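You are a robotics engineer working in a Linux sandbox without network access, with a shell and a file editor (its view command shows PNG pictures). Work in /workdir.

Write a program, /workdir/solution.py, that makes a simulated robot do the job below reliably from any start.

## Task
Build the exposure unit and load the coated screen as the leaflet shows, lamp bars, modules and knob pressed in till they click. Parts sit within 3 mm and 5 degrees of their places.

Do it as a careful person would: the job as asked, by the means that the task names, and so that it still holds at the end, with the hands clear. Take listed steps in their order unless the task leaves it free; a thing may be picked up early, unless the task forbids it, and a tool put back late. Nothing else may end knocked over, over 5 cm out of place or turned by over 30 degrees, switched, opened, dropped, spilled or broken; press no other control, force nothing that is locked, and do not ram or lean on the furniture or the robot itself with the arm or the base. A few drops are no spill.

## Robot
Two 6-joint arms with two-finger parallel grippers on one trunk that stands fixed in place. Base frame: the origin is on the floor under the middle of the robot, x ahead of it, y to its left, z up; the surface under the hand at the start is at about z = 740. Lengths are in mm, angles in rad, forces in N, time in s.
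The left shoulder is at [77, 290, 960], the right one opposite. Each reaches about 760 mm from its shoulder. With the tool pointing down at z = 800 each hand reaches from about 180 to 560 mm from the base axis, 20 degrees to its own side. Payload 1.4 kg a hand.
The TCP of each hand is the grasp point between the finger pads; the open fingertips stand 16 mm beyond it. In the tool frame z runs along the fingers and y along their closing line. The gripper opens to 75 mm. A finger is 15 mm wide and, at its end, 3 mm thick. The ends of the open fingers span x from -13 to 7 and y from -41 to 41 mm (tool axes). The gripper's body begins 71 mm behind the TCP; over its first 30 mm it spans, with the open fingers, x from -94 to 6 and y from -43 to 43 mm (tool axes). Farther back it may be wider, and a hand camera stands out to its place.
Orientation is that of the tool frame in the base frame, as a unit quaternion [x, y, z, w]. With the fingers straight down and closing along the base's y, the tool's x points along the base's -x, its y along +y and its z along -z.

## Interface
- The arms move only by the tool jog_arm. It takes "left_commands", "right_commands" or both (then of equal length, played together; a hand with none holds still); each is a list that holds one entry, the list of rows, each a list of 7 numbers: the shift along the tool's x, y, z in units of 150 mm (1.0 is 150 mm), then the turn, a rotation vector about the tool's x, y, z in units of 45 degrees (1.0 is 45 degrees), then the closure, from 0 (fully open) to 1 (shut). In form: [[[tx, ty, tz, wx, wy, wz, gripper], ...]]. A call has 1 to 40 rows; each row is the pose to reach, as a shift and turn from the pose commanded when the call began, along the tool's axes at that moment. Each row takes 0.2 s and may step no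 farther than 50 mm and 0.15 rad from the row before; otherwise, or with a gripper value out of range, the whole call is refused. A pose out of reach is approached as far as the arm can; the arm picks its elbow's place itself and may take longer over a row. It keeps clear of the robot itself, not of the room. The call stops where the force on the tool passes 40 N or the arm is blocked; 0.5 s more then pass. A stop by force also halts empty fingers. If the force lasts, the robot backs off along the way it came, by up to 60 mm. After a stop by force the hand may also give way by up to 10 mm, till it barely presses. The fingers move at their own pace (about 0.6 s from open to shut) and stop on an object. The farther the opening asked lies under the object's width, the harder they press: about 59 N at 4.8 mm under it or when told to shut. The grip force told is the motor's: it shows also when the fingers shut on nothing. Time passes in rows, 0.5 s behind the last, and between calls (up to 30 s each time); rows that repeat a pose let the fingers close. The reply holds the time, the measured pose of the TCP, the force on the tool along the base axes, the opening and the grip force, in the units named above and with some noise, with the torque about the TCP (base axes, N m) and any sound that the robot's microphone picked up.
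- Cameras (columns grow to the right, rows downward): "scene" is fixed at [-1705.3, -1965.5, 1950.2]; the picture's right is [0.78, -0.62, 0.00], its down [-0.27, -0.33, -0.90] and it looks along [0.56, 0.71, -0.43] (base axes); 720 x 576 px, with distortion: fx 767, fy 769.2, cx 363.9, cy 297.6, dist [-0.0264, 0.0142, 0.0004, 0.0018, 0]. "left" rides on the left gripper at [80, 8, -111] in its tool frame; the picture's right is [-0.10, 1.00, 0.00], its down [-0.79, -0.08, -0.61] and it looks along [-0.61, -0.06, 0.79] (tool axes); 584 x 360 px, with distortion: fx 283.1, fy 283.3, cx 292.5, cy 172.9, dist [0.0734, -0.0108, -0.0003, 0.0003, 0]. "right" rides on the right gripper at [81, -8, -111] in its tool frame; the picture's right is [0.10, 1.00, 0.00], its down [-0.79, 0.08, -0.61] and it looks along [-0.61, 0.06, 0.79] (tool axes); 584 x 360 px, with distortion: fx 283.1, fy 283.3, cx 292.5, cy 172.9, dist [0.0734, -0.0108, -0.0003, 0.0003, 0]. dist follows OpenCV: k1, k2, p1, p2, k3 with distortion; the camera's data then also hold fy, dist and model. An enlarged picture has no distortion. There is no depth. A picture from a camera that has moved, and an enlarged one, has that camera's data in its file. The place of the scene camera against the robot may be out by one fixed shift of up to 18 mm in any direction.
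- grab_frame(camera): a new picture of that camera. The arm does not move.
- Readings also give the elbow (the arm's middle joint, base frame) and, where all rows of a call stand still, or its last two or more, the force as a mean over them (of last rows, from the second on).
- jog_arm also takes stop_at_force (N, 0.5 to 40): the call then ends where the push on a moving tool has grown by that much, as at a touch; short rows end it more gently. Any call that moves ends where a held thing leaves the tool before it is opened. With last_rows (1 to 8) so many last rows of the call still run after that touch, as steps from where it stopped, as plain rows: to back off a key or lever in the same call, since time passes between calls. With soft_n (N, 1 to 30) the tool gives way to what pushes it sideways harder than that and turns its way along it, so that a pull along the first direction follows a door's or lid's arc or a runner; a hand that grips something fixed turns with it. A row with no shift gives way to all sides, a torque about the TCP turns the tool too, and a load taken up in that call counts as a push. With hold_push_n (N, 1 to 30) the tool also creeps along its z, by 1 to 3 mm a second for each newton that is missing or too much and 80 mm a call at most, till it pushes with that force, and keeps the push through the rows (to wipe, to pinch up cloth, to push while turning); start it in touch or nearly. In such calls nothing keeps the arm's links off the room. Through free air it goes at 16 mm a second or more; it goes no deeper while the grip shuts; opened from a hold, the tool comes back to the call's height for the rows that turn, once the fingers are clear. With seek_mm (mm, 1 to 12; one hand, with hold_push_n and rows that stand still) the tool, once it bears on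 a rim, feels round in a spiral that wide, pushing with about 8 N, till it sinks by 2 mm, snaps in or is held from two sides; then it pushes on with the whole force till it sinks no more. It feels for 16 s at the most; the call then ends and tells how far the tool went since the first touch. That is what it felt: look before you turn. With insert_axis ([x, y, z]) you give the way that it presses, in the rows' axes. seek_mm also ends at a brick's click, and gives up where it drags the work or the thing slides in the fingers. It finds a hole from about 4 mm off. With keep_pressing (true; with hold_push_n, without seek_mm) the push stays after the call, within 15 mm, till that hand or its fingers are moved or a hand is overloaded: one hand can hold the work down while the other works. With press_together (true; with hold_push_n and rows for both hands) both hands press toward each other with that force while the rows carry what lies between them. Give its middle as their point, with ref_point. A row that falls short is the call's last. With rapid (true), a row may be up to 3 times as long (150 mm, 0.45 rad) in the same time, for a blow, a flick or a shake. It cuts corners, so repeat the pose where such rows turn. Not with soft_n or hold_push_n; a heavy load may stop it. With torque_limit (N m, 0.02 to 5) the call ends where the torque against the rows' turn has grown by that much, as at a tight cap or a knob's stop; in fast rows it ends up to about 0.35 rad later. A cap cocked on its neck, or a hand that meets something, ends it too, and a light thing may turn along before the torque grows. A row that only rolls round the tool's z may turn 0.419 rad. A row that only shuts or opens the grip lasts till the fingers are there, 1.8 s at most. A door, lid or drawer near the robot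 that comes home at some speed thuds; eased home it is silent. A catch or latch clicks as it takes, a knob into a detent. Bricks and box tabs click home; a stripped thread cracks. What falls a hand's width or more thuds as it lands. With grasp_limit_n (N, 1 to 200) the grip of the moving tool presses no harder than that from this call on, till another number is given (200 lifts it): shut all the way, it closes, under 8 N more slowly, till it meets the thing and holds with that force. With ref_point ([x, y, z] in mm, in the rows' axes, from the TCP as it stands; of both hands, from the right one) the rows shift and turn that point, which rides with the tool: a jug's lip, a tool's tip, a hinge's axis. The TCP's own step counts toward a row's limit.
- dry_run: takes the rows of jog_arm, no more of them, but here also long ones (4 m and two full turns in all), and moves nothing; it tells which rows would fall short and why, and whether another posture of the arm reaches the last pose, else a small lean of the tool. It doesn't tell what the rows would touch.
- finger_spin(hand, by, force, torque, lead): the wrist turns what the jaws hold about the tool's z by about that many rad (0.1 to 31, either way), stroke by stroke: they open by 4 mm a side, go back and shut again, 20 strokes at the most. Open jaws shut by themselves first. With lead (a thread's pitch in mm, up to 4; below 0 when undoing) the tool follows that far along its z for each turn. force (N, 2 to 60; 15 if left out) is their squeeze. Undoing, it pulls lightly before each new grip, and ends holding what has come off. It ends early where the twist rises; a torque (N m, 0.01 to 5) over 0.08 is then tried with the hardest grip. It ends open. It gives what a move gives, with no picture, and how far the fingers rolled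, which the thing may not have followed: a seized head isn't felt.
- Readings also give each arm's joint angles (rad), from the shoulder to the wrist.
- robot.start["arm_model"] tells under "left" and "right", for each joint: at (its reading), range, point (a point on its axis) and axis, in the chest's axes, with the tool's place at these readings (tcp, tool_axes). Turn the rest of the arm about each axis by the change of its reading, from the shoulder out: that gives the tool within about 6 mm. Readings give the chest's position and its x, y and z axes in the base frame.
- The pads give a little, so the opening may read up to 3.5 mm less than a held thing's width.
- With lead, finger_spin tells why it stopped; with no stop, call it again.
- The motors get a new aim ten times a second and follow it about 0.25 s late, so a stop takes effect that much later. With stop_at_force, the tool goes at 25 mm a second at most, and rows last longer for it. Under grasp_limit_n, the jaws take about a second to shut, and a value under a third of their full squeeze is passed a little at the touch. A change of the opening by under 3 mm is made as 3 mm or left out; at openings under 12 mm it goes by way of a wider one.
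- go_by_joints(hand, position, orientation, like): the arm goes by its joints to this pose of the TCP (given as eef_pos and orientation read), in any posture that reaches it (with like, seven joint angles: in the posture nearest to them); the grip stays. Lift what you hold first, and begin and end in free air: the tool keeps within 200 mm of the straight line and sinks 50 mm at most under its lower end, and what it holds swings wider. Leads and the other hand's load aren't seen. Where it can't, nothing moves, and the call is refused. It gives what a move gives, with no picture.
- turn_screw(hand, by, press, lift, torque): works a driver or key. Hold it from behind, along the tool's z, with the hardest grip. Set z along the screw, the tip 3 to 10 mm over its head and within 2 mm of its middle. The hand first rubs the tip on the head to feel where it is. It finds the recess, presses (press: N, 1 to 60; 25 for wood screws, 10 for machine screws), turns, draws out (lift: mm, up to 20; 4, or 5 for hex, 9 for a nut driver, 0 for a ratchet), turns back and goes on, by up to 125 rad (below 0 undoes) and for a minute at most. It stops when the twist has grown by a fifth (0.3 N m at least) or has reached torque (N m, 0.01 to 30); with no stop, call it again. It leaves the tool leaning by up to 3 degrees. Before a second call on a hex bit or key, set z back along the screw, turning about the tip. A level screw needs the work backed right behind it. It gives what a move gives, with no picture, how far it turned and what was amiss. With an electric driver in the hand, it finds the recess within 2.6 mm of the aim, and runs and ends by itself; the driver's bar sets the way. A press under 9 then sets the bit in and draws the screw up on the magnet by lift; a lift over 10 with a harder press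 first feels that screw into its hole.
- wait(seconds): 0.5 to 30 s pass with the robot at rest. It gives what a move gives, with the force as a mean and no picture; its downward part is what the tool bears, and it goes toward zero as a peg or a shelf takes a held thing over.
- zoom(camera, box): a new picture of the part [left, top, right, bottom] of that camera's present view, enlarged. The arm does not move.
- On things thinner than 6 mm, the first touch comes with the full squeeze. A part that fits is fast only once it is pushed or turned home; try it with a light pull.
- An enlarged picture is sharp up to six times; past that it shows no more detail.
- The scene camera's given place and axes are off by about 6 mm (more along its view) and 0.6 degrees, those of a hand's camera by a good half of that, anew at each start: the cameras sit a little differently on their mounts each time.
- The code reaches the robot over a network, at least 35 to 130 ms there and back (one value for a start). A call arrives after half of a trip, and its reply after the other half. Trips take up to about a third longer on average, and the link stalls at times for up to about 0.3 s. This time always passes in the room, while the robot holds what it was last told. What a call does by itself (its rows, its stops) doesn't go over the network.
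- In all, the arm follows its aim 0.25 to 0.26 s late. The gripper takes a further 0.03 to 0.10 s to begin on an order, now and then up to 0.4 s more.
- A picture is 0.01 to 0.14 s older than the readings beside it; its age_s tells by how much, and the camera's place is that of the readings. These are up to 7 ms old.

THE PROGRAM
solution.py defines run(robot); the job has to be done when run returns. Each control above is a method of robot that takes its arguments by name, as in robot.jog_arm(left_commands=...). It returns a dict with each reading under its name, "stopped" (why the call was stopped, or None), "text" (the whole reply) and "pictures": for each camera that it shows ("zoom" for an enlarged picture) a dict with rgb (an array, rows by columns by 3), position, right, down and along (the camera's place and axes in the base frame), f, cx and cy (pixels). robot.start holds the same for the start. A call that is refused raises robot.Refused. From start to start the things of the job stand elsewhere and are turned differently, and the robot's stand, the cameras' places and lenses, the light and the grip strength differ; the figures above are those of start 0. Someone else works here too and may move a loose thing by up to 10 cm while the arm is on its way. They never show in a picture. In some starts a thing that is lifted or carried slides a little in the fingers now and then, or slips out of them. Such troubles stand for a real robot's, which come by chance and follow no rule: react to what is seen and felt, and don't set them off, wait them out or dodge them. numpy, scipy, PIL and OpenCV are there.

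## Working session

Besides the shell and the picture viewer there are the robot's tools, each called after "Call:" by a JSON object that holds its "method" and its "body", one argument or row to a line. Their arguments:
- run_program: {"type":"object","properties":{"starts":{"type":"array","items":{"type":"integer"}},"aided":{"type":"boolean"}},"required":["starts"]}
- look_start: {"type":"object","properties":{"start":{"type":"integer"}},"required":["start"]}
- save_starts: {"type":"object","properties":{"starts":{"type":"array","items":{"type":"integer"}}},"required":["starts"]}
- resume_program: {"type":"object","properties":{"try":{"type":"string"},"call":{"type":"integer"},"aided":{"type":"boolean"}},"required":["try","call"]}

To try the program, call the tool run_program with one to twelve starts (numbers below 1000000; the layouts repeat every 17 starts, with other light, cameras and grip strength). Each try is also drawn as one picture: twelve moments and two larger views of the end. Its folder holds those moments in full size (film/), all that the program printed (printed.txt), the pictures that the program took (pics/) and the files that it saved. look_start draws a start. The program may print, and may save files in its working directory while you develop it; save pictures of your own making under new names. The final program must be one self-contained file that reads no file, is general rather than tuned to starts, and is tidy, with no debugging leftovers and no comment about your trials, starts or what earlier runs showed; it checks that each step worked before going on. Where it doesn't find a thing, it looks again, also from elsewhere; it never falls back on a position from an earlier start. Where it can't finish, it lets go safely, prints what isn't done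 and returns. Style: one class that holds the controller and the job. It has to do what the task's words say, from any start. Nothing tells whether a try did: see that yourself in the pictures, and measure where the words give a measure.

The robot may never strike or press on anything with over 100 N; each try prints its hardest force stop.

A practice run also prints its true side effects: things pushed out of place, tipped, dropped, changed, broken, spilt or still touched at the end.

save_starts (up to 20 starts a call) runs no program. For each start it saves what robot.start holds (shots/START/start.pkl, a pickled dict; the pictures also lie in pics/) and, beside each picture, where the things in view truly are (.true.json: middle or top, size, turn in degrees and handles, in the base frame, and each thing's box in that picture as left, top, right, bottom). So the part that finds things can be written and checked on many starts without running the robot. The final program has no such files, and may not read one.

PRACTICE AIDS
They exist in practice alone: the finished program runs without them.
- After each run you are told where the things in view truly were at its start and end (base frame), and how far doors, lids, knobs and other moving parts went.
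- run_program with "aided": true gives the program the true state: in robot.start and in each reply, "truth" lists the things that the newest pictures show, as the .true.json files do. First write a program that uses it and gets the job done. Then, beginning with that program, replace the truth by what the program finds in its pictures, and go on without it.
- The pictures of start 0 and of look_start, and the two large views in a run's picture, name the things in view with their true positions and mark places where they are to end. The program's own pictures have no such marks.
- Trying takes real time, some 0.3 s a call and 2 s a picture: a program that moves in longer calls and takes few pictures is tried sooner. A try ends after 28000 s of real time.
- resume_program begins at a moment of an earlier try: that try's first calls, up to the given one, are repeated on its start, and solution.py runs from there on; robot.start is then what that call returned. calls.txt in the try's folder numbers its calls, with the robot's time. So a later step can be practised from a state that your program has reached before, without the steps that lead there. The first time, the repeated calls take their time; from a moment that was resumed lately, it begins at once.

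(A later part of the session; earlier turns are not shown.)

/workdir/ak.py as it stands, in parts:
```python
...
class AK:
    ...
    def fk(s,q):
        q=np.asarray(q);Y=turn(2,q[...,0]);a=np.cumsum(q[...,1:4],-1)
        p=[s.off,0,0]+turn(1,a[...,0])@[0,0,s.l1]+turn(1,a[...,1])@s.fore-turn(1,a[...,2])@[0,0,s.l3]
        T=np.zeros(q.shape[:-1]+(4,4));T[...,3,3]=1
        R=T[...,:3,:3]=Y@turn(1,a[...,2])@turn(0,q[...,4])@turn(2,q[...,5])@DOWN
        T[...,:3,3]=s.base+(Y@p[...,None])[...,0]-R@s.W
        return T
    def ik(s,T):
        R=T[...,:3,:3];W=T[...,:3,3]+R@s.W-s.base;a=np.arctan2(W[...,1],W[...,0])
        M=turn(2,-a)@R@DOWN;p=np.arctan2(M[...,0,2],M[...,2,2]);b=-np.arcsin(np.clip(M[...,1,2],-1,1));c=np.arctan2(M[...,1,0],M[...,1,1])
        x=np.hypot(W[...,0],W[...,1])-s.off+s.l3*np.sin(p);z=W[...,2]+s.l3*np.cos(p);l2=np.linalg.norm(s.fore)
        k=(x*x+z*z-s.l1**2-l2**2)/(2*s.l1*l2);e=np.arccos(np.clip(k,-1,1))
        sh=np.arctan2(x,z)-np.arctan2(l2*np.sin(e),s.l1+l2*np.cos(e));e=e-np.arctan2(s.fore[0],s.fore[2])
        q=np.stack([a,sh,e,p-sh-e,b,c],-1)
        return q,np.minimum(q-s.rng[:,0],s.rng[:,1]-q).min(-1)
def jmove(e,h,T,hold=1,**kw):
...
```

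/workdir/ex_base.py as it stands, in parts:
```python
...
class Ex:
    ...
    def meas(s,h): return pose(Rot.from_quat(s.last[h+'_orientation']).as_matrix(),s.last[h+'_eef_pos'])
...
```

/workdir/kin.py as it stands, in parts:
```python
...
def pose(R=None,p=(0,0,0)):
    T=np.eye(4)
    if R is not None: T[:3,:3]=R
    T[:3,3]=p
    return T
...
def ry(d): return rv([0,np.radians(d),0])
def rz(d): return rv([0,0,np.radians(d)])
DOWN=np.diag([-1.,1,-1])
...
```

View /workdir/m.png

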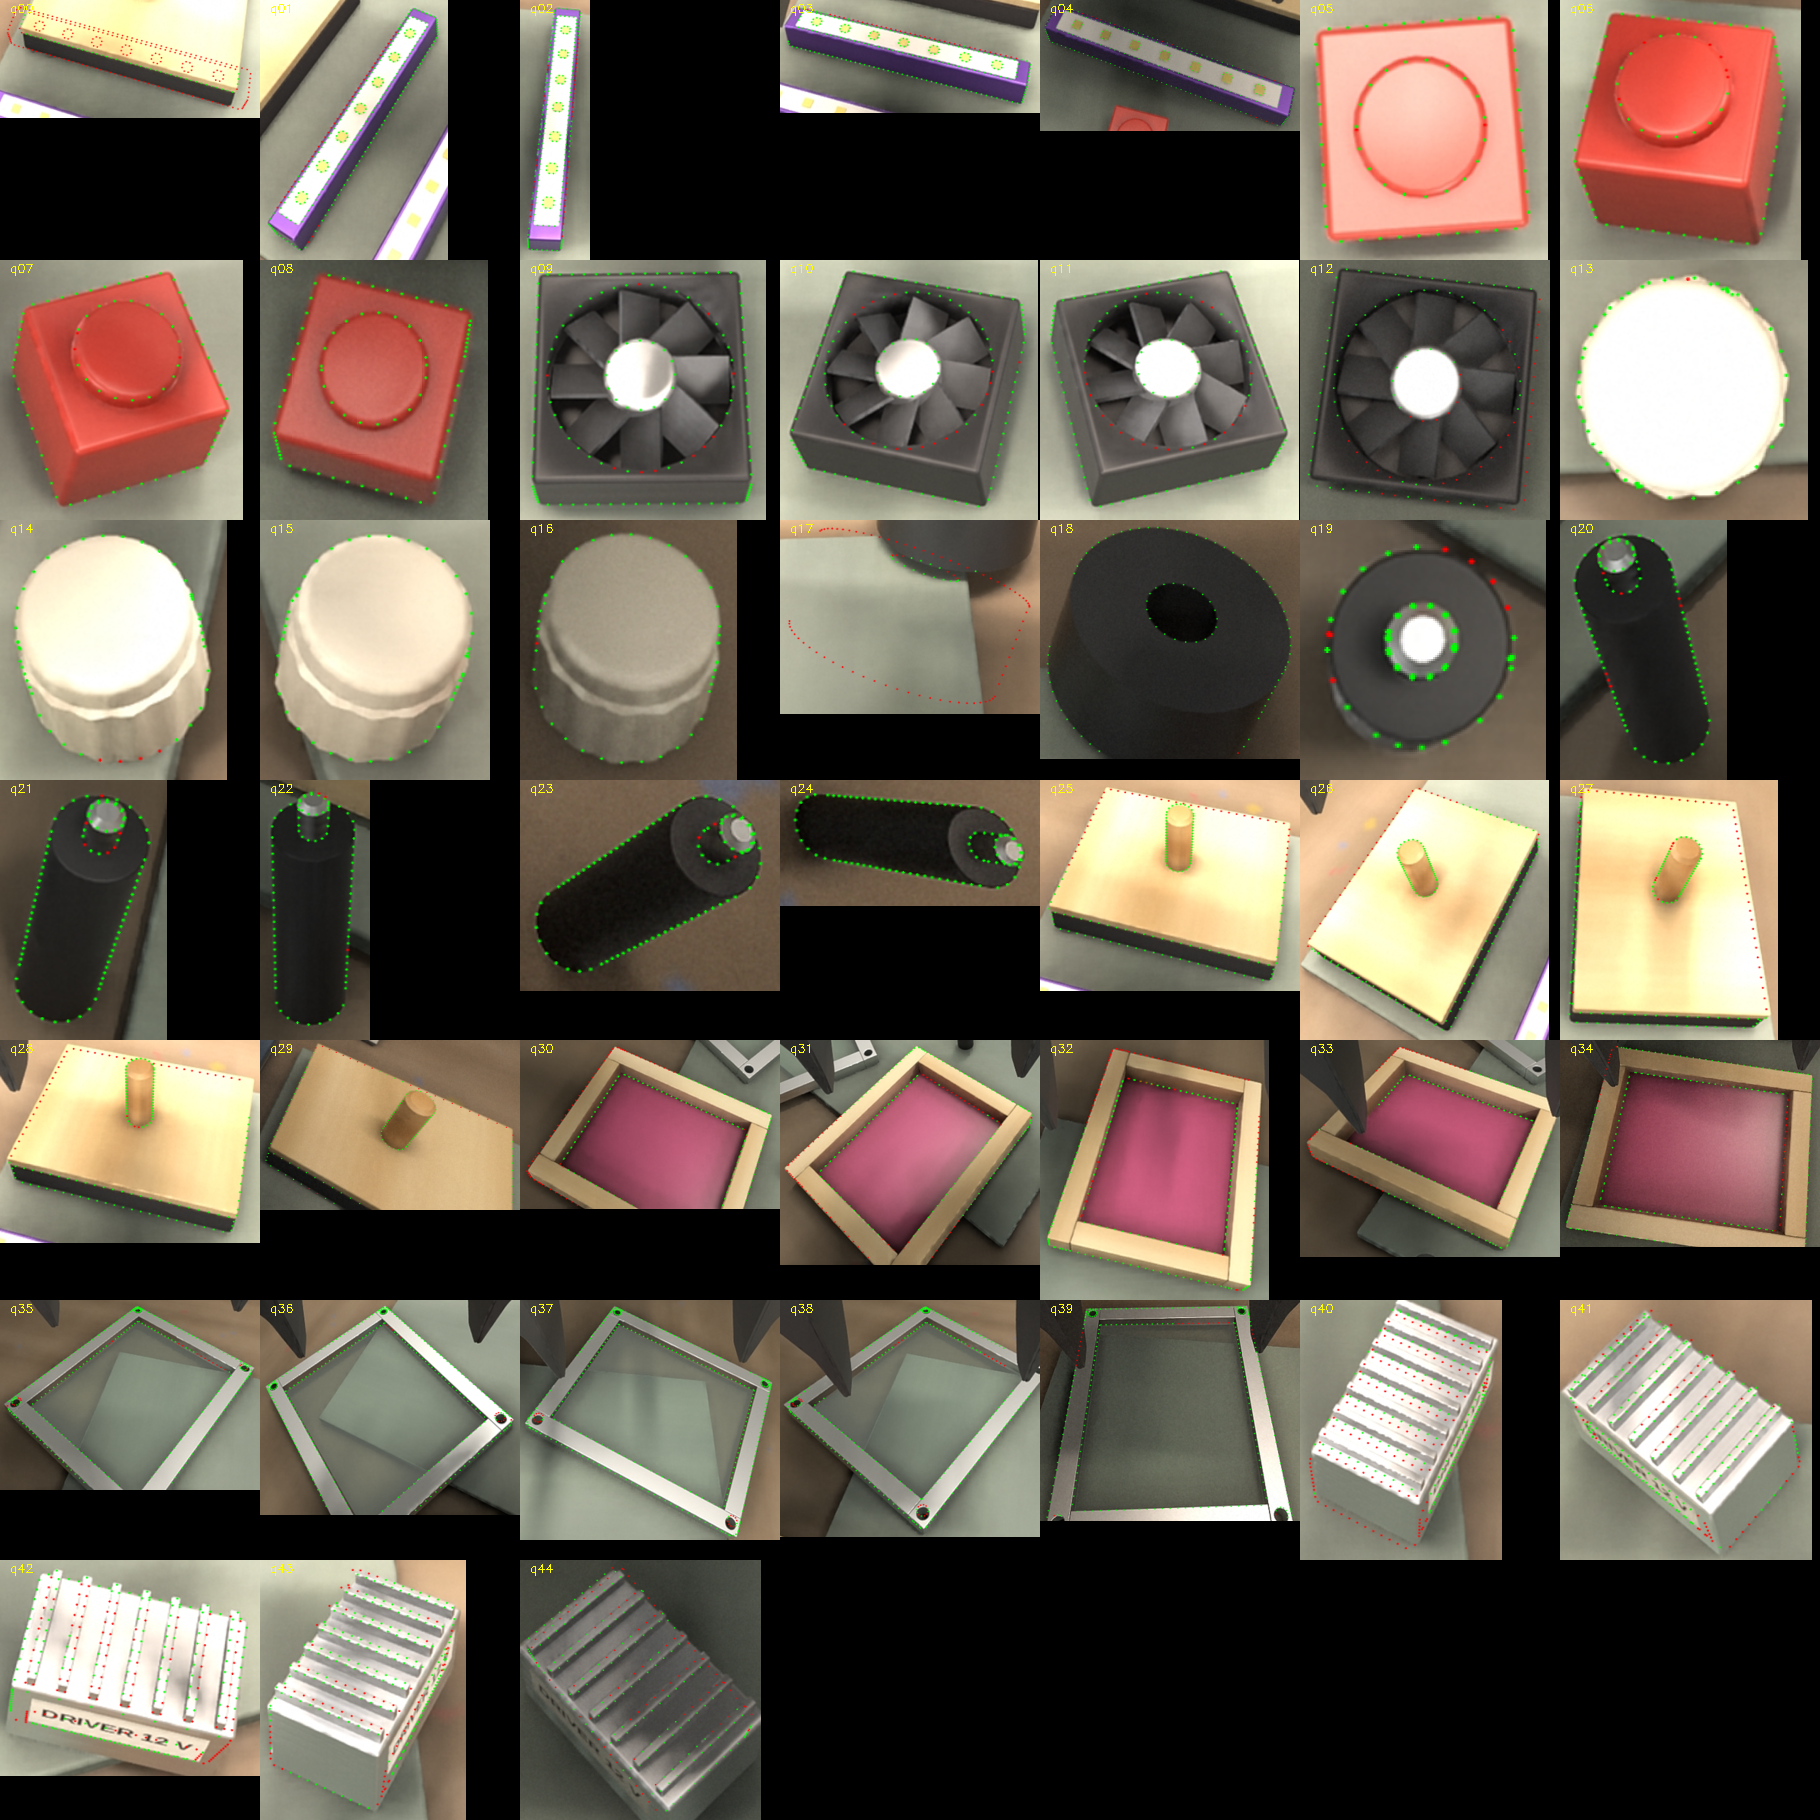

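```bash
cd /workdir
cat > ex5.py <<'E'
def run(robot):
    e=Ex(robot); D=[]
    def rec(h,r,**k): D.append(dict(h=h,pic=list(r['pictures'].values())[0],q=e.q(h),T=e.meas(h),cmd=e.cmd[h].copy(),w=e.last[h+'_width'],truth=r['truth'],**k))
    c=[t for t in robot.start['truth'] if 'case' in t['name']][0]; P=np.array(c['centre'])
    rng=np.random.default_rng(0)
    def polar(h,az,r,z,t=0):
        s=1 if h=='left' else -1
        return pose(rz(az*s)@ry(-t)@DOWN,np.array([60,300*s,z])+rz(az*s)@[r,0,0])
    for h in('left','right'): e.g[h]=1;jmove(e,h,polar(h,20,240,960))
    for h in('left','right'):
        K=AK(robot.start,h)
        for az,r in((20,240),(-10,240),(-45,240),(-35,390),(-8,390),(18,390)):
            jmove(e,h,polar(h,az,r,960 if r<300 else 940,0 if r<300 else 5));rec(h,robot.zoom(camera=h,box=[0,0,584,360]),kind='survey')
        q=rng.uniform([-1.3,-.3,-.7,-1.2,-.5,-1.8],[1.3,1,1,0,.5,1.8],(60000,6));T=K.fk(q)
        cc,C=e.cam[h];eye=T[:,:3,3]+T[:,:3,:3]@cc;X=np.einsum('ni,nij->nj',P-eye,T[:,:3,:3])@C;d=np.linalg.norm(X,axis=1)
        ok=(K.ik(T)[1]>.1)&(T[:,2,3]>865)&(T[:,0,3]<500)&(T[:,0,3]>250)&(eye[:,0]>190)&(eye[:,0]<540)&(eye[:,2]-P[2]>.6*d)&(np.abs(X[:,0]/X[:,2])<.25)&(np.abs(X[:,1]/X[:,2]+.25)<.1)&(d>260)&(T[:,2,2]<-.8)
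        i=np.flatnonzero(ok);sel=[i[np.argmin(d[i])]]
        for k in range(7):
            sel.append(i[np.argmax(np.linalg.norm((q[i,None]-q[sel])*[1.5,1,1,1,1,.6],axis=2).min(1)/d[i])])
        sel.sort(key=lambda k:q[k,5])
        for n,k in enumerate(sel):
            e.g[h]=0 if n%2==0 else .5
            jmove(e,h,T[k]);rec(h,robot.zoom(camera=h,box=[100,0,484,237]),kind='cal')
        e.g[h]=1;jmove(e,h,polar(h,20,240,960))
    pickle.dump((robot.start,D),open('survey.pkl','wb'))
E
cat kin.py ex_base.py ak.py ex5.py > solution.py
```

```text
(no output)
```

Call:
{"method": "run_program", "body": {
  "starts": [0,1,5,6,7,9,13,14,15,16],
  "aided": true
}}

```text
start 0: the program ran to its end; ended at 75 s after 68 calls; force stops 0; side effects: none; picture: runs/009_start0/film.png
truly, at the start (base frame, mm): exposure unit case middle [464.0, 43.0, 759.0], turned -92.0 degrees; corner post middle [509.0, 194.0, 767.0], turned 175.0 degrees; corner post middle [381.0, 253.0, 780.0], turned -90.0 degrees; corner post middle [298.0, 181.0, 748.0], turned -171.0 degrees; corner post middle [290.0, 234.0, 780.0], turned -90.0 degrees; framed glass pane middle [592.0, 409.0, 755.0], turned -39.0 degrees; coated screen middle [349.0, 394.0, 758.0], turned -135.0 degrees; pressure pad middle [570.0, -190.0, 780.0], turned -90.0 degrees; ring weight middle [418.0, -314.0, 760.0], turned -16.0 degrees; lamp bar middle [485.0, -190.0, 757.0], turned -90.0 degrees; lamp bar middle [441.0, -190.0, 757.0], turned -90.0 degrees; lamp bar middle [397.0, -190.0, 757.0], turned -90.0 degrees; lamp bar middle [302.0, -247.0, 757.0], turned 179.0 degrees; lamp driver middle [637.0, -384.0, 758.0], turned -149.0 degrees; cooling fan middle [266.0, -359.0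, 756.0], turned -161.0 degrees; switch module middle [520.0, -347.0, 760.0], turned -56.0 degrees
truly, at the end (base frame, mm): exposure unit case middle [464.0, 43.0, 759.0], turned -92.0 degrees; corner post middle [509.0, 194.0, 767.0], turned 175.0 degrees; corner post middle [381.0, 253.0, 780.0], turned -90.0 degrees; corner post middle [298.0, 181.0, 748.0], turned -171.0 degrees; corner post middle [290.0, 234.0, 780.0], turned -90.0 degrees; framed glass pane middle [592.0, 409.0, 755.0], turned -39.0 degrees; coated screen middle [349.0, 394.0, 758.0], turned -135.0 degrees; pressure pad middle [570.0, -190.0, 780.0], turned -90.0 degrees; ring weight middle [418.0, -314.0, 760.0], turned -16.0 degrees; lamp bar middle [485.0, -190.0, 757.0], turned -90.0 degrees; lamp bar middle [441.0, -190.0, 757.0], turned -90.0 degrees; lamp bar middle [397.0, -190.0, 757.0], turned -90.0 degrees; lamp bar middle [302.0, -247.0, 757.0], turned 179.0 degrees; lamp driver middle [637.0, -384.0, 758.0], turned -149.0 degrees; cooling fan middle [266.0, -359.0, 756.0], turned -161.0 degrees; switch module middle [520.0, -347.0, 760.0], turned -56.0 degrees

start 1: the program ran to its end; ended at 72 s after 65 calls; force stops 0; side effects: none; picture: runs/009_start1/film.png
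truly, at the start (base frame, mm): exposure unit case middle [533.0, 40.0, 759.0], turned -92.0 degrees; corner post middle [368.0, 211.0, 771.0], turned -28.0 degrees; corner post middle [290.0, 237.0, 780.0], turned -17.0 degrees; corner post middle [482.0, 241.0, 780.0], turned 17.0 degrees; corner post middle [415.0, 195.0, 748.0], turned 6.0 degrees; framed glass pane middle [552.0, 382.0, 755.0], turned 7.0 degrees; coated screen middle [363.0, 396.0, 758.0], turned -84.0 degrees; pressure pad middle [570.0, -190.0, 780.0], turned -90.0 degrees; ring weight middle [624.0, -380.0, 757.0], turned -143.0 degrees; lamp bar middle [485.0, -190.0, 757.0], turned -90.0 degrees; lamp bar middle [319.0, -135.0, 757.0], turned -32.0 degrees; lamp bar middle [369.0, -311.0, 757.0], turned 180.0 degrees; lamp bar middle [422.0, -398.0, 747.0], turned -10.0 degrees; lamp driver middle [498.0, -306.0, 764.0], turned 47.0 degrees; cooling fan middle [343.0, -261.0, 758.0], turned -174.0 degrees; switch module middle [445.0, -191.0, 760.0], turned -173.0 degrees
truly, at the end (base frame, mm): exposure unit case middle [533.0, 40.0, 759.0], turned -92.0 degrees; corner post middle [368.0, 211.0, 771.0], turned -28.0 degrees; corner post middle [290.0, 237.0, 780.0], turned -17.0 degrees; corner post middle [482.0, 241.0, 780.0], turned 17.0 degrees; corner post middle [415.0, 195.0, 748.0], turned 6.0 degrees; framed glass pane middle [552.0, 382.0, 755.0], turned 7.0 degrees; coated screen middle [363.0, 396.0, 758.0], turned -84.0 degrees; pressure pad middle [570.0, -190.0, 780.0], turned -90.0 degrees; ring weight middle [624.0, -380.0, 757.0], turned -143.0 degrees; lamp bar middle [485.0, -190.0, 757.0], turned -90.0 degrees; lamp bar middle [319.0, -135.0, 757.0], turned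 -32.0 degrees; lamp bar middle [369.0, -311.0, 757.0], turned 180.0 degrees; lamp bar middle [422.0, -398.0, 747.0], turned -10.0 degrees; lamp driver middle [498.0, -306.0, 764.0], turned 47.0 degrees; cooling fan middle [343.0, -261.0, 758.0], turned -174.0 degrees; switch module middle [445.0, -191.0, 760.0], turned -173.0 degrees

start 5: the program ran to its end; ended at 74 s after 68 calls; force stops 0; side effects: none; picture: runs/009_start5/film.png
truly, at the start (base frame, mm): exposure unit case middle [530.0, 210.0, 759.0], turned -89.0 degrees; corner post middle [670.0, 360.0, 771.0], turned 53.0 degrees; corner post middle [385.0, 362.0, 771.0], turned -106.0 degrees; corner post middle [454.0, 469.0, 780.0], turned 171.0 degrees; framed glass pane middle [650.0, 562.0, 755.0], turned -172.0 degrees; coated screen middle [377.0, 588.0, 758.0], turned -109.0 degrees; pressure pad middle [617.0, -39.0, 780.0], turned -92.0 degrees; ring weight middle [644.0, -224.0, 759.0], turned 135.0 degrees; lamp bar middle [297.0, -177.0, 747.0], turned -88.0 degrees; lamp bar middle [513.0, -14.0, 757.0], turned 62.0 degrees; lamp bar middle [444.0, -31.0, 757.0], turned -92.0 degrees; lamp bar middle [340.0, -10.0, 757.0], turned -144.0 degrees; lamp driver middle [674.0, -151.0, 763.0], turned 8.0 degrees; cooling fan middle [407.0, -218.0, 756.0], turned -78.0 degrees; switch module middle [560.0, -160.0, 760.0], turned -21.0 degrees; timer knob middle [499.0, -238.0, 751.0], turned 3.0 degrees
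truly, at the end (base frame, mm): exposure unit case middle [530.0, 210.0, 759.0], turned -89.0 degrees; corner post middle [546.0, 413.0, 780.0], turned -19.0 degrees; corner post middle [670.0, 360.0, 771.0], turned 53.0 degrees; corner post middle [385.0, 362.0, 771.0], turned -106.0 degrees; corner post middle [454.0, 469.0, 780.0], turned 171.0 degrees; framed glass pane middle [650.0, 562.0, 755.0], turned -172.0 degrees; coated screen middle [377.0, 588.0, 758.0], turned -109.0 degrees; pressure pad middle [617.0, -39.0, 780.0], turned -92.0 degrees; ring weight middle [644.0, -224.0, 759.0], turned 135.0 degrees; lamp bar middle [297.0, -177.0, 747.0], turned -88.0 degrees; lamp bar middle [513.0, -14.0, 757.0], turned 62.0 degrees; lamp bar middle [444.0, -31.0, 757.0], turned -92.0 degrees; lamp bar middle [340.0, -10.0, 757.0], turned -144.0 degrees; lamp driver middle [674.0, -151.0, 763.0], turned 8.0 degrees; cooling fan middle [407.0, -218.0, 756.0], turned -78.0 degrees; switch module middle [560.0, -160.0, 760.0], turned -21.0 degrees

start 6: the program ran to its end; ended at 69 s after 63 calls; force stops 0; side effects: none; picture: runs/009_start6/film.png
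truly, at the start (base frame, mm): exposure unit case middle [531.0, -1.0, 759.0], turned -90.0 degrees; corner post middle [561.0, 147.0, 770.0], turned -128.0 degrees; corner post middle [311.0, 226.0, 771.0], turned -44.0 degrees; corner post middle [310.0, 342.0, 771.0], turned 170.0 degrees; corner post middle [517.0, 146.0, 770.0], turned -13.0 degrees; framed glass pane middle [590.0, 295.0, 755.0], turned -90.0 degrees; coated screen middle [405.0, 330.0, 758.0], turned -90.0 degrees; pressure pad middle [614.0, -263.0, 780.0], turned -94.0 degrees; ring weight middle [592.0, -413.0, 760.0], turned -150.0 degrees; lamp bar middle [332.0, -176.0, 757.0], turned 118.0 degrees; lamp bar middle [482.0, -280.0, 757.0], turned 74.0 degrees; lamp bar middle [534.0, -271.0, 757.0], turned -103.0 degrees; lamp bar middle [407.0, -282.0, 757.0], turned -98.0 degrees; lamp driver middle [526.0, -388.0, 764.0], turned -94.0 degrees; cooling fan middle [466.0, -402.0, 758.0], turned 93.0 degrees; switch module middle [361.0, -406.0, 760.0], turned 112.0 degrees
truly, at the end (base frame, mm): exposure unit case middle [531.0, -1.0, 759.0], turned -90.0 degrees; corner post middle [561.0, 147.0, 770.0], turned -128.0 degrees; corner post middle [311.0, 226.0, 771.0], turned -44.0 degrees; corner post middle [310.0, 342.0, 771.0], turned 170.0 degrees; corner post middle [517.0, 146.0, 770.0], turned -13.0 degrees; framed glass pane middle [590.0, 295.0, 755.0], turned -90.0 degrees; coated screen middle [405.0, 330.0, 758.0], turned -90.0 degrees; pressure pad middle [614.0, -263.0, 780.0], turned -94.0 degrees; ring weight middle [592.0, -413.0, 760.0], turned -150.0 degrees; lamp bar middle [332.0, -176.0, 757.0], turned 118.0 degrees; lamp bar middle [482.0, -280.0,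 757.0], turned 74.0 degrees; lamp bar middle [534.0, -271.0, 757.0], turned -103.0 degrees; lamp bar middle [407.0, -282.0, 757.0], turned -98.0 degrees; lamp driver middle [526.0, -388.0, 764.0], turned -94.0 degrees; cooling fan middle [466.0, -402.0, 758.0], turned 93.0 degrees; switch module middle [361.0, -406.0, 760.0], turned 112.0 degrees

start 7: the program ran to its end; ended at 72 s after 66 calls; force stops 0; side effects: none; picture: runs/009_start7/film.png
truly, at the start (base frame, mm): exposure unit case middle [512.0, 195.0, 759.0], turned -89.0 degrees; corner post middle [441.0, 435.0, 780.0], turned -135.0 degrees; corner post middle [413.0, 383.0, 771.0], turned -3.0 degrees; corner post middle [315.0, 558.0, 771.0], turned 59.0 degrees; corner post middle [350.0, 387.0, 771.0], turned 136.0 degrees; framed glass pane middle [615.0, 583.0, 755.0], turned 81.0 degrees; coated screen middle [412.0, 574.0, 758.0], turned -91.0 degrees; pressure pad middle [615.0, -58.0, 780.0], turned -74.0 degrees; ring weight middle [691.0, -196.0, 757.0], turned 65.0 degrees; lamp bar middle [535.0, -40.0, 757.0], turned -90.0 degrees; lamp bar middle [491.0, -40.0, 757.0], turned -90.0 degrees; lamp bar middle [447.0, -40.0, 757.0], turned -90.0 degrees; lamp bar middle [354.0, 25.0, 757.0], turned 118.0 degrees; lamp driver middle [543.0, -191.0, 764.0], turned 28.0 degrees; cooling fan middle [368.0, -81.0, 758.0], turned 44.0 degrees; switch module middle [328.0, -182.0, 760.0], turned 133.0 degrees
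truly, at the end (base frame, mm): exposure unit case middle [512.0, 195.0, 759.0], turned -89.0 degrees; corner post middle [441.0, 435.0, 780.0], turned -135.0 degrees; corner post middle [413.0, 383.0, 771.0], turned -3.0 degrees; corner post middle [315.0, 558.0, 771.0], turned 59.0 degrees; corner post middle [350.0, 387.0, 771.0], turned 136.0 degrees; framed glass pane middle [615.0, 583.0, 755.0], turned 81.0 degrees; coated screen middle [412.0, 574.0, 758.0], turned -91.0 degrees; pressure pad middle [615.0, -58.0, 780.0], turned -74.0 degrees; ring weight middle [691.0, -196.0, 757.0], turned 65.0 degrees; lamp bar middle [535.0, -40.0, 757.0], turned -90.0 degrees; lamp bar middle [491.0, -40.0, 757.0], turned -90.0 degrees; lamp bar middle [447.0, -40.0, 757.0], turned -90.0 degrees; lamp bar middle [354.0, 25.0, 757.0], turned 118.0 degrees; lamp driver middle [543.0, -191.0, 764.0], turned 28.0 degrees; cooling fan middle [368.0, -81.0, 758.0], turned 44.0 degrees; switch module middle [328.0, -182.0, 760.0], turned 133.0 degrees

start 9: the program ran to its end; ended at 81 s after 68 calls; force stops 0; side effects: none; picture: runs/009_start9/film.png
truly, at the start (base frame, mm): exposure unit case middle [509.0, 236.0, 759.0], turned 0.0 degrees; corner post middle [634.0, 416.0, 780.0], turned 71.0 degrees; corner post middle [594.0, 378.0, 780.0], turned -70.0 degrees; corner post middle [334.0, 266.0, 771.0], turned -17.0 degrees; corner post middle [409.0, 344.0, 767.0], turned -125.0 degrees; framed glass pane middle [617.0, 578.0, 755.0], turned -41.0 degrees; coated screen middle [378.0, 532.0, 758.0], turned -116.0 degrees; pressure pad middle [617.0, -51.0, 780.0], turned -89.0 degrees; ring weight middle [622.0, -223.0, 760.0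], turned 101.0 degrees; lamp bar middle [532.0, -54.0, 757.0], turned -89.0 degrees; lamp bar middle [490.0, -65.0, 757.0], turned 85.0 degrees; lamp bar middle [444.0, -56.0, 757.0], turned -89.0 degrees; lamp bar middle [400.0, -57.0, 757.0], turned -89.0 degrees; lamp driver middle [460.0, -166.0, 764.0], turned 147.0 degrees; cooling fan middle [330.0, -22.0, 758.0], turned 13.0 degrees; switch module middle [443.0, -231.0, 760.0], turned 138.0 degrees
truly, at the end (base frame, mm): exposure unit case middle [509.0, 236.0, 759.0], turned 0.0 degrees; corner post middle [634.0, 416.0, 780.0], turned 71.0 degrees; corner post middle [594.0, 378.0, 780.0], turned -70.0 degrees; corner post middle [334.0, 266.0, 771.0], turned -17.0 degrees; corner post middle [409.0, 344.0, 767.0], turned -125.0 degrees; framed glass pane middle [617.0, 578.0, 755.0], turned -41.0 degrees; coated screen middle [378.0, 532.0, 758.0], turned -116.0 degrees; pressure pad middle [617.0, -51.0, 780.0], turned -89.0 degrees; ring weight middle [622.0, -223.0, 760.0], turned 101.0 degrees; lamp bar middle [532.0, -54.0, 757.0], turned -89.0 degrees; lamp bar middle [490.0, -65.0, 757.0], turned 85.0 degrees; lamp bar middle [444.0, -56.0, 757.0], turned -89.0 degrees; lamp bar middle [400.0, -57.0, 757.0], turned -89.0 degrees; lamp driver middle [460.0, -166.0, 764.0], turned 147.0 degrees; cooling fan middle [330.0, -22.0, 758.0], turned 13.0 degrees; switch module middle [443.0, -231.0, 760.0], turned 138.0 degrees

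start 13: the program ran to its end; ended at 77 s after 67 calls; force stops 0; side effects: none; picture: runs/009_start13/film.png
truly, at the start (base frame, mm): exposure unit case middle [425.0, 42.0, 759.0], turned 20.0 degrees; corner post middle [345.0, 178.0, 748.0], turned -4.0 degrees; corner post middle [593.0, 216.0, 780.0], turned -119.0 degrees; corner post middle [493.0, 210.0, 780.0], turned -88.0 degrees; corner post middle [393.0, 322.0, 780.0], turned -15.0 degrees; framed glass pane middle [584.0, 410.0, 755.0], turned -141.0 degrees; coated screen middle [352.0, 463.0, 758.0], turned 179.0 degrees; pressure pad middle [626.0, -263.0, 779.0], turned 175.0 degrees; ring weight middle [610.0, -378.0, 758.0], turned 168.0 degrees; lamp bar middle [528.0, -236.0, 757.0], turned -83.0 degrees; lamp bar middle [437.0, -201.0, 757.0], turned -96.0 degrees; lamp bar middle [393.0, -196.0, 757.0], turned -96.0 degrees; lamp bar middle [414.0, -320.0, 757.0], turned -178.0 degrees; lamp driver middle [306.0, -316.0, 764.0], turned -115.0 degrees; cooling fan middle [403.0, -373.0, 758.0], turned 167.0 degrees; switch module middle [339.0, -401.0, 752.0], turned -16.0 degrees
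truly, at the end (base frame, mm): exposure unit case middle [425.0, 42.0, 759.0], turned 20.0 degrees; corner post middle [345.0, 178.0, 748.0], turned -4.0 degrees; corner post middle [593.0, 216.0, 780.0], turned -119.0 degrees; corner post middle [493.0, 210.0, 780.0], turned -88.0 degrees; corner post middle [393.0, 322.0, 780.0], turned -15.0 degrees; framed glass pane middle [584.0, 410.0, 755.0], turned -141.0 degrees; coated screen middle [352.0, 463.0, 758.0], turned 179.0 degrees; pressure pad middle [626.0, -263.0, 779.0], turned 175.0 degrees; ring weight middle [610.0, -378.0, 758.0], turned 168.0 degrees; lamp bar middle [528.0, -236.0, 757.0], turned -83.0 degrees; lamp bar middle [437.0, -201.0, 757.0], turned -96.0 degrees; lamp bar middle [393.0, -196.0, 757.0], turned -96.0 degrees; lamp bar middle [414.0, -320.0, 757.0], turned -178.0 degrees; lamp driver middle [306.0, -316.0, 764.0], turned -115.0 degrees; cooling fan middle [403.0, -373.0, 758.0], turned 167.0 degrees; switch module middle [339.0, -401.0, 752.0], turned -16.0 degrees

start 14: the program ran to its end; ended at 78 s after 66 calls; force stops 0; side effects: none; picture: runs/009_start14/film.png
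truly, at the start (base frame, mm): exposure unit case middle [500.0, 0.0, 759.0], turned -90.0 degrees; corner post middle [588.0, 147.0, 770.0], turned -169.0 degrees; corner post middle [690.0, 251.0, 771.0], turned 101.0 degrees; corner post middle [356.0, 274.0, 780.0], turned -17.0 degrees; corner post middle [475.0, 147.0, 771.0], turned 147.0 degrees; framed glass pane middle [635.0, 374.0, 755.0], turned 10.0 degrees; coated screen middle [397.0, 406.0, 758.0], turned 6.0 degrees; pressure pad middle [620.0, -240.0, 780.0], turned -90.0 degrees; ring weight middle [620.0, -370.0, 760.0], turned -90.0 degrees; lamp bar middle [359.0, -225.0, 757.0], turned -85.0 degrees; lamp bar middle [490.0, -203.0, 757.0], turned -148.0 degrees; lamp bar middle [521.0, -418.0, 757.0], turned -177.0 degrees; lamp bar middle [403.0, -240.0, 757.0], turned -90.0 degrees; lamp driver middle [537.0, -354.0, 764.0], turned 133.0 degrees; cooling fan middle [689.0, -377.0, 755.0], turned -115.0 degrees; switch module middle [422.0, -351.0, 760.0], turned 145.0 degrees
truly, at the end (base frame, mm): exposure unit case middle [500.0, 0.0, 759.0], turned -90.0 degrees; corner post middle [588.0, 147.0, 770.0], turned -169.0 degrees; corner post middle [690.0, 251.0, 771.0], turned 101.0 degrees; corner post middle [356.0, 274.0, 780.0], turned -17.0 degrees; corner post middle [475.0, 147.0, 771.0], turned 147.0 degrees; framed glass pane middle [635.0, 374.0, 755.0], turned 10.0 degrees; coated screen middle [397.0, 406.0, 758.0], turned 6.0 degrees; pressure pad middle [620.0, -240.0, 780.0], turned -90.0 degrees; ring weight middle [620.0, -370.0, 760.0], turned -90.0 degrees; lamp bar middle [359.0, -225.0, 757.0], turned -85.0 degrees; lamp bar middle [490.0, -203.0, 757.0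], turned -148.0 degrees; lamp bar middle [521.0, -418.0, 757.0], turned -177.0 degrees; lamp bar middle [403.0, -240.0, 757.0], turned -90.0 degrees; lamp driver middle [537.0, -354.0, 764.0], turned 133.0 degrees; cooling fan middle [689.0, -377.0, 755.0], turned -115.0 degrees; switch module middle [422.0, -351.0, 760.0], turned 145.0 degrees

start 15: the program ran to its end; ended at 74 s after 65 calls; force stops 0; side effects: none; picture: runs/009_start15/film.png
truly, at the start (base frame, mm): exposure unit case middle [488.0, 47.0, 759.0], turned 90.0 degrees; corner post middle [319.0, 213.0, 771.0], turned 151.0 degrees; corner post middle [525.0, 238.0, 780.0], turned -114.0 degrees; corner post middle [491.0, 288.0, 780.0], turned -56.0 degrees; corner post middle [425.0, 294.0, 780.0], turned -31.0 degrees; framed glass pane middle [582.0, 428.0, 755.0], turned 132.0 degrees; coated screen middle [353.0, 408.0, 758.0], turned -94.0 degrees; pressure pad middle [567.0, -191.0, 780.0], turned -87.0 degrees; ring weight middle [637.0, -306.0, 758.0], turned -31.0 degrees; lamp bar middle [482.0, -195.0, 757.0], turned -87.0 degrees; lamp bar middle [420.0, -220.0, 757.0], turned 54.0 degrees; lamp bar middle [301.0, -139.0, 757.0], turned 110.0 degrees; lamp bar middle [350.0, -201.0, 757.0], turned -87.0 degrees; lamp driver middle [508.0, -297.0, 764.0], turned 22.0 degrees; cooling fan middle [388.0, -308.0, 758.0], turned -168.0 degrees; switch module middle [293.0, -321.0, 760.0], turned -96.0 degrees
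truly, at the end (base frame, mm): exposure unit case middle [488.0, 47.0, 759.0], turned 90.0 degrees; corner post middle [319.0, 213.0, 771.0], turned 151.0 degrees; corner post middle [525.0, 238.0, 780.0], turned -114.0 degrees; corner post middle [491.0, 288.0, 780.0], turned -56.0 degrees; corner post middle [425.0, 294.0, 780.0], turned -31.0 degrees; framed glass pane middle [582.0, 428.0, 755.0], turned 132.0 degrees; coated screen middle [353.0, 408.0, 758.0], turned -94.0 degrees; pressure pad middle [567.0, -191.0, 780.0], turned -87.0 degrees; ring weight middle [637.0, -306.0, 758.0], turned -31.0 degrees; lamp bar middle [482.0, -195.0, 757.0], turned -87.0 degrees; lamp bar middle [420.0, -220.0, 757.0], turned 54.0 degrees; lamp bar middle [301.0, -139.0, 757.0], turned 110.0 degrees; lamp bar middle [350.0, -201.0, 757.0], turned -87.0 degrees; lamp driver middle [508.0, -297.0, 764.0], turned 22.0 degrees; cooling fan middle [388.0, -308.0, 758.0], turned -168.0 degrees; switch module middle [293.0, -321.0, 760.0], turned -96.0 degrees

start 16: the program ran to its end; ended at 73 s after 64 calls; force stops 0; side effects: none; picture: runs/009_start16/film.png
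truly, at the start (base frame, mm): exposure unit case middle [542.0, 5.0, 759.0], turned -86.0 degrees; corner post middle [500.0, 268.0, 780.0], turned 70.0 degrees; corner post middle [419.0, 209.0, 780.0], turned -71.0 degrees; corner post middle [488.0, 229.0, 780.0], turned -56.0 degrees; corner post middle [542.0, 285.0, 780.0], turned 87.0 degrees; framed glass pane middle [615.0, 401.0, 755.0], turned -11.0 degrees; coated screen middle [398.0, 394.0, 758.0], turned 166.0 degrees; pressure pad middle [605.0, -235.0, 780.0], turned -89.0 degrees; ring weight middle [449.0, -384.0, 760.0], turned -53.0 degrees; lamp bar middle [520.0, -237.0, 757.0], turned -89.0 degrees; lamp bar middle [476.0, -238.0, 757.0], turned -89.0 degrees; lamp bar middle [432.0, -238.0, 757.0], turned -89.0 degrees; lamp bar middle [333.0, -210.0, 757.0], turned -130.0 degrees; lamp driver middle [561.0, -345.0, 764.0], turned 44.0 degrees; cooling fan middle [684.0, -422.0, 753.0], turned -49.0 degrees; switch module middle [579.0, -439.0, 752.0], turned 169.0 degrees
truly, at the end (base frame, mm): exposure unit case middle [542.0, 5.0, 759.0], turned -86.0 degrees; corner post middle [500.0, 268.0, 780.0], turned 70.0 degrees; corner post middle [419.0, 209.0, 780.0], turned -71.0 degrees; corner post middle [488.0, 229.0, 780.0], turned -56.0 degrees; corner post middle [542.0, 285.0, 780.0], turned 87.0 degrees; framed glass pane middle [615.0, 401.0, 755.0], turned -11.0 degrees; coated screen middle [398.0, 394.0, 758.0], turned 166.0 degrees; pressure pad middle [605.0, -235.0, 780.0], turned -89.0 degrees; ring weight middle [449.0, -384.0, 760.0], turned -53.0 degrees; lamp bar middle [520.0, -237.0, 757.0], turned -89.0 degrees; lamp bar middle [476.0, -238.0, 757.0], turned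 -89.0 degrees; lamp bar middle [432.0, -238.0, 757.0], turned -89.0 degrees; lamp bar middle [333.0, -210.0, 757.0], turned -130.0 degrees; lamp driver middle [561.0, -345.0, 764.0], turned 44.0 degrees; cooling fan middle [684.0, -422.0, 753.0], turned -49.0 degrees; switch module middle [579.0, -439.0, 752.0], turned 169.0 degrees
```

```bash
cd /workdir && ls -la && ls runs
```

```text
total 6344
drwxr-xr-x  7 agent agent    4096 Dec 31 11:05 .
drwxr-xr-x 22 root  root     4096 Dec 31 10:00 ..
-rw-r--r--  1 agent agent    2464 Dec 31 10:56 ak.py
-rw-r--r--  1 agent agent    2912 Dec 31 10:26 ba.py
-rw-r--r--  1 agent agent    1359 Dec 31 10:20 ex1.py
-rw-r--r--  1 agent agent    1370 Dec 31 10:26 ex2.py
-rw-r--r--  1 agent agent    1715 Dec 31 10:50 ex3.py
-rw-r--r--  1 agent agent    1989 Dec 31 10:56 ex4.py
-rw-r--r--  1 agent agent    1723 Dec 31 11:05 ex5.py
-rw-r--r--  1 agent agent    2063 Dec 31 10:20 ex_base.py
-rw-r--r--  1 agent agent    1732 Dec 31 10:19 kin.py
-rw-r--r--  1 agent agent 3235382 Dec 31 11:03 m.png
-rw-r--r--  1 agent agent 3127039 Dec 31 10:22 m2.png
-rw-r--r--  1 agent agent     738 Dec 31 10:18 mont.py
drwxr-xr-x  2 agent agent    4096 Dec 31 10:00 pics
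drwxr-xr-x 21 agent agent    4096 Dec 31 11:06 runs
drwxr-xr-x 19 agent agent    4096 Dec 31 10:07 shots
-rw-r--r--  1 agent agent    7982 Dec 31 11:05 solution.py
drwxr-xr-x  3 agent agent    4096 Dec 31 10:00 start0
-rw-r--r--  1 agent agent    1748 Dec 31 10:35 t.py
-rw-r--r--  1 agent agent     943 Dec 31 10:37 t2.py
-rw-r--r--  1 agent agent     638 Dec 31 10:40 t3.py
-rw-r--r--  1 agent agent     980 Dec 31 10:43 t4.py
-rw-r--r--  1 agent agent    1352 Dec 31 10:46 t5.py
-rw-r--r--  1 agent agent    3877 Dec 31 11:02 t6.py
-rw-r--r--  1 agent agent     738 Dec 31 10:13 tab.py
drwxr-xr-x  2 agent agent   12288 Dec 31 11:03 tmp
-rw-r--r--  1 agent agent    9707 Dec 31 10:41 vis.py
002_start1
003_start1
004_start1
005_start1
006_start10
006_start12
006_start4
007_start2
008_start2
009_start0
009_start1
009_start13
009_start14
009_start15
009_start16
009_start5
009_start6
009_start7
009_start9
```

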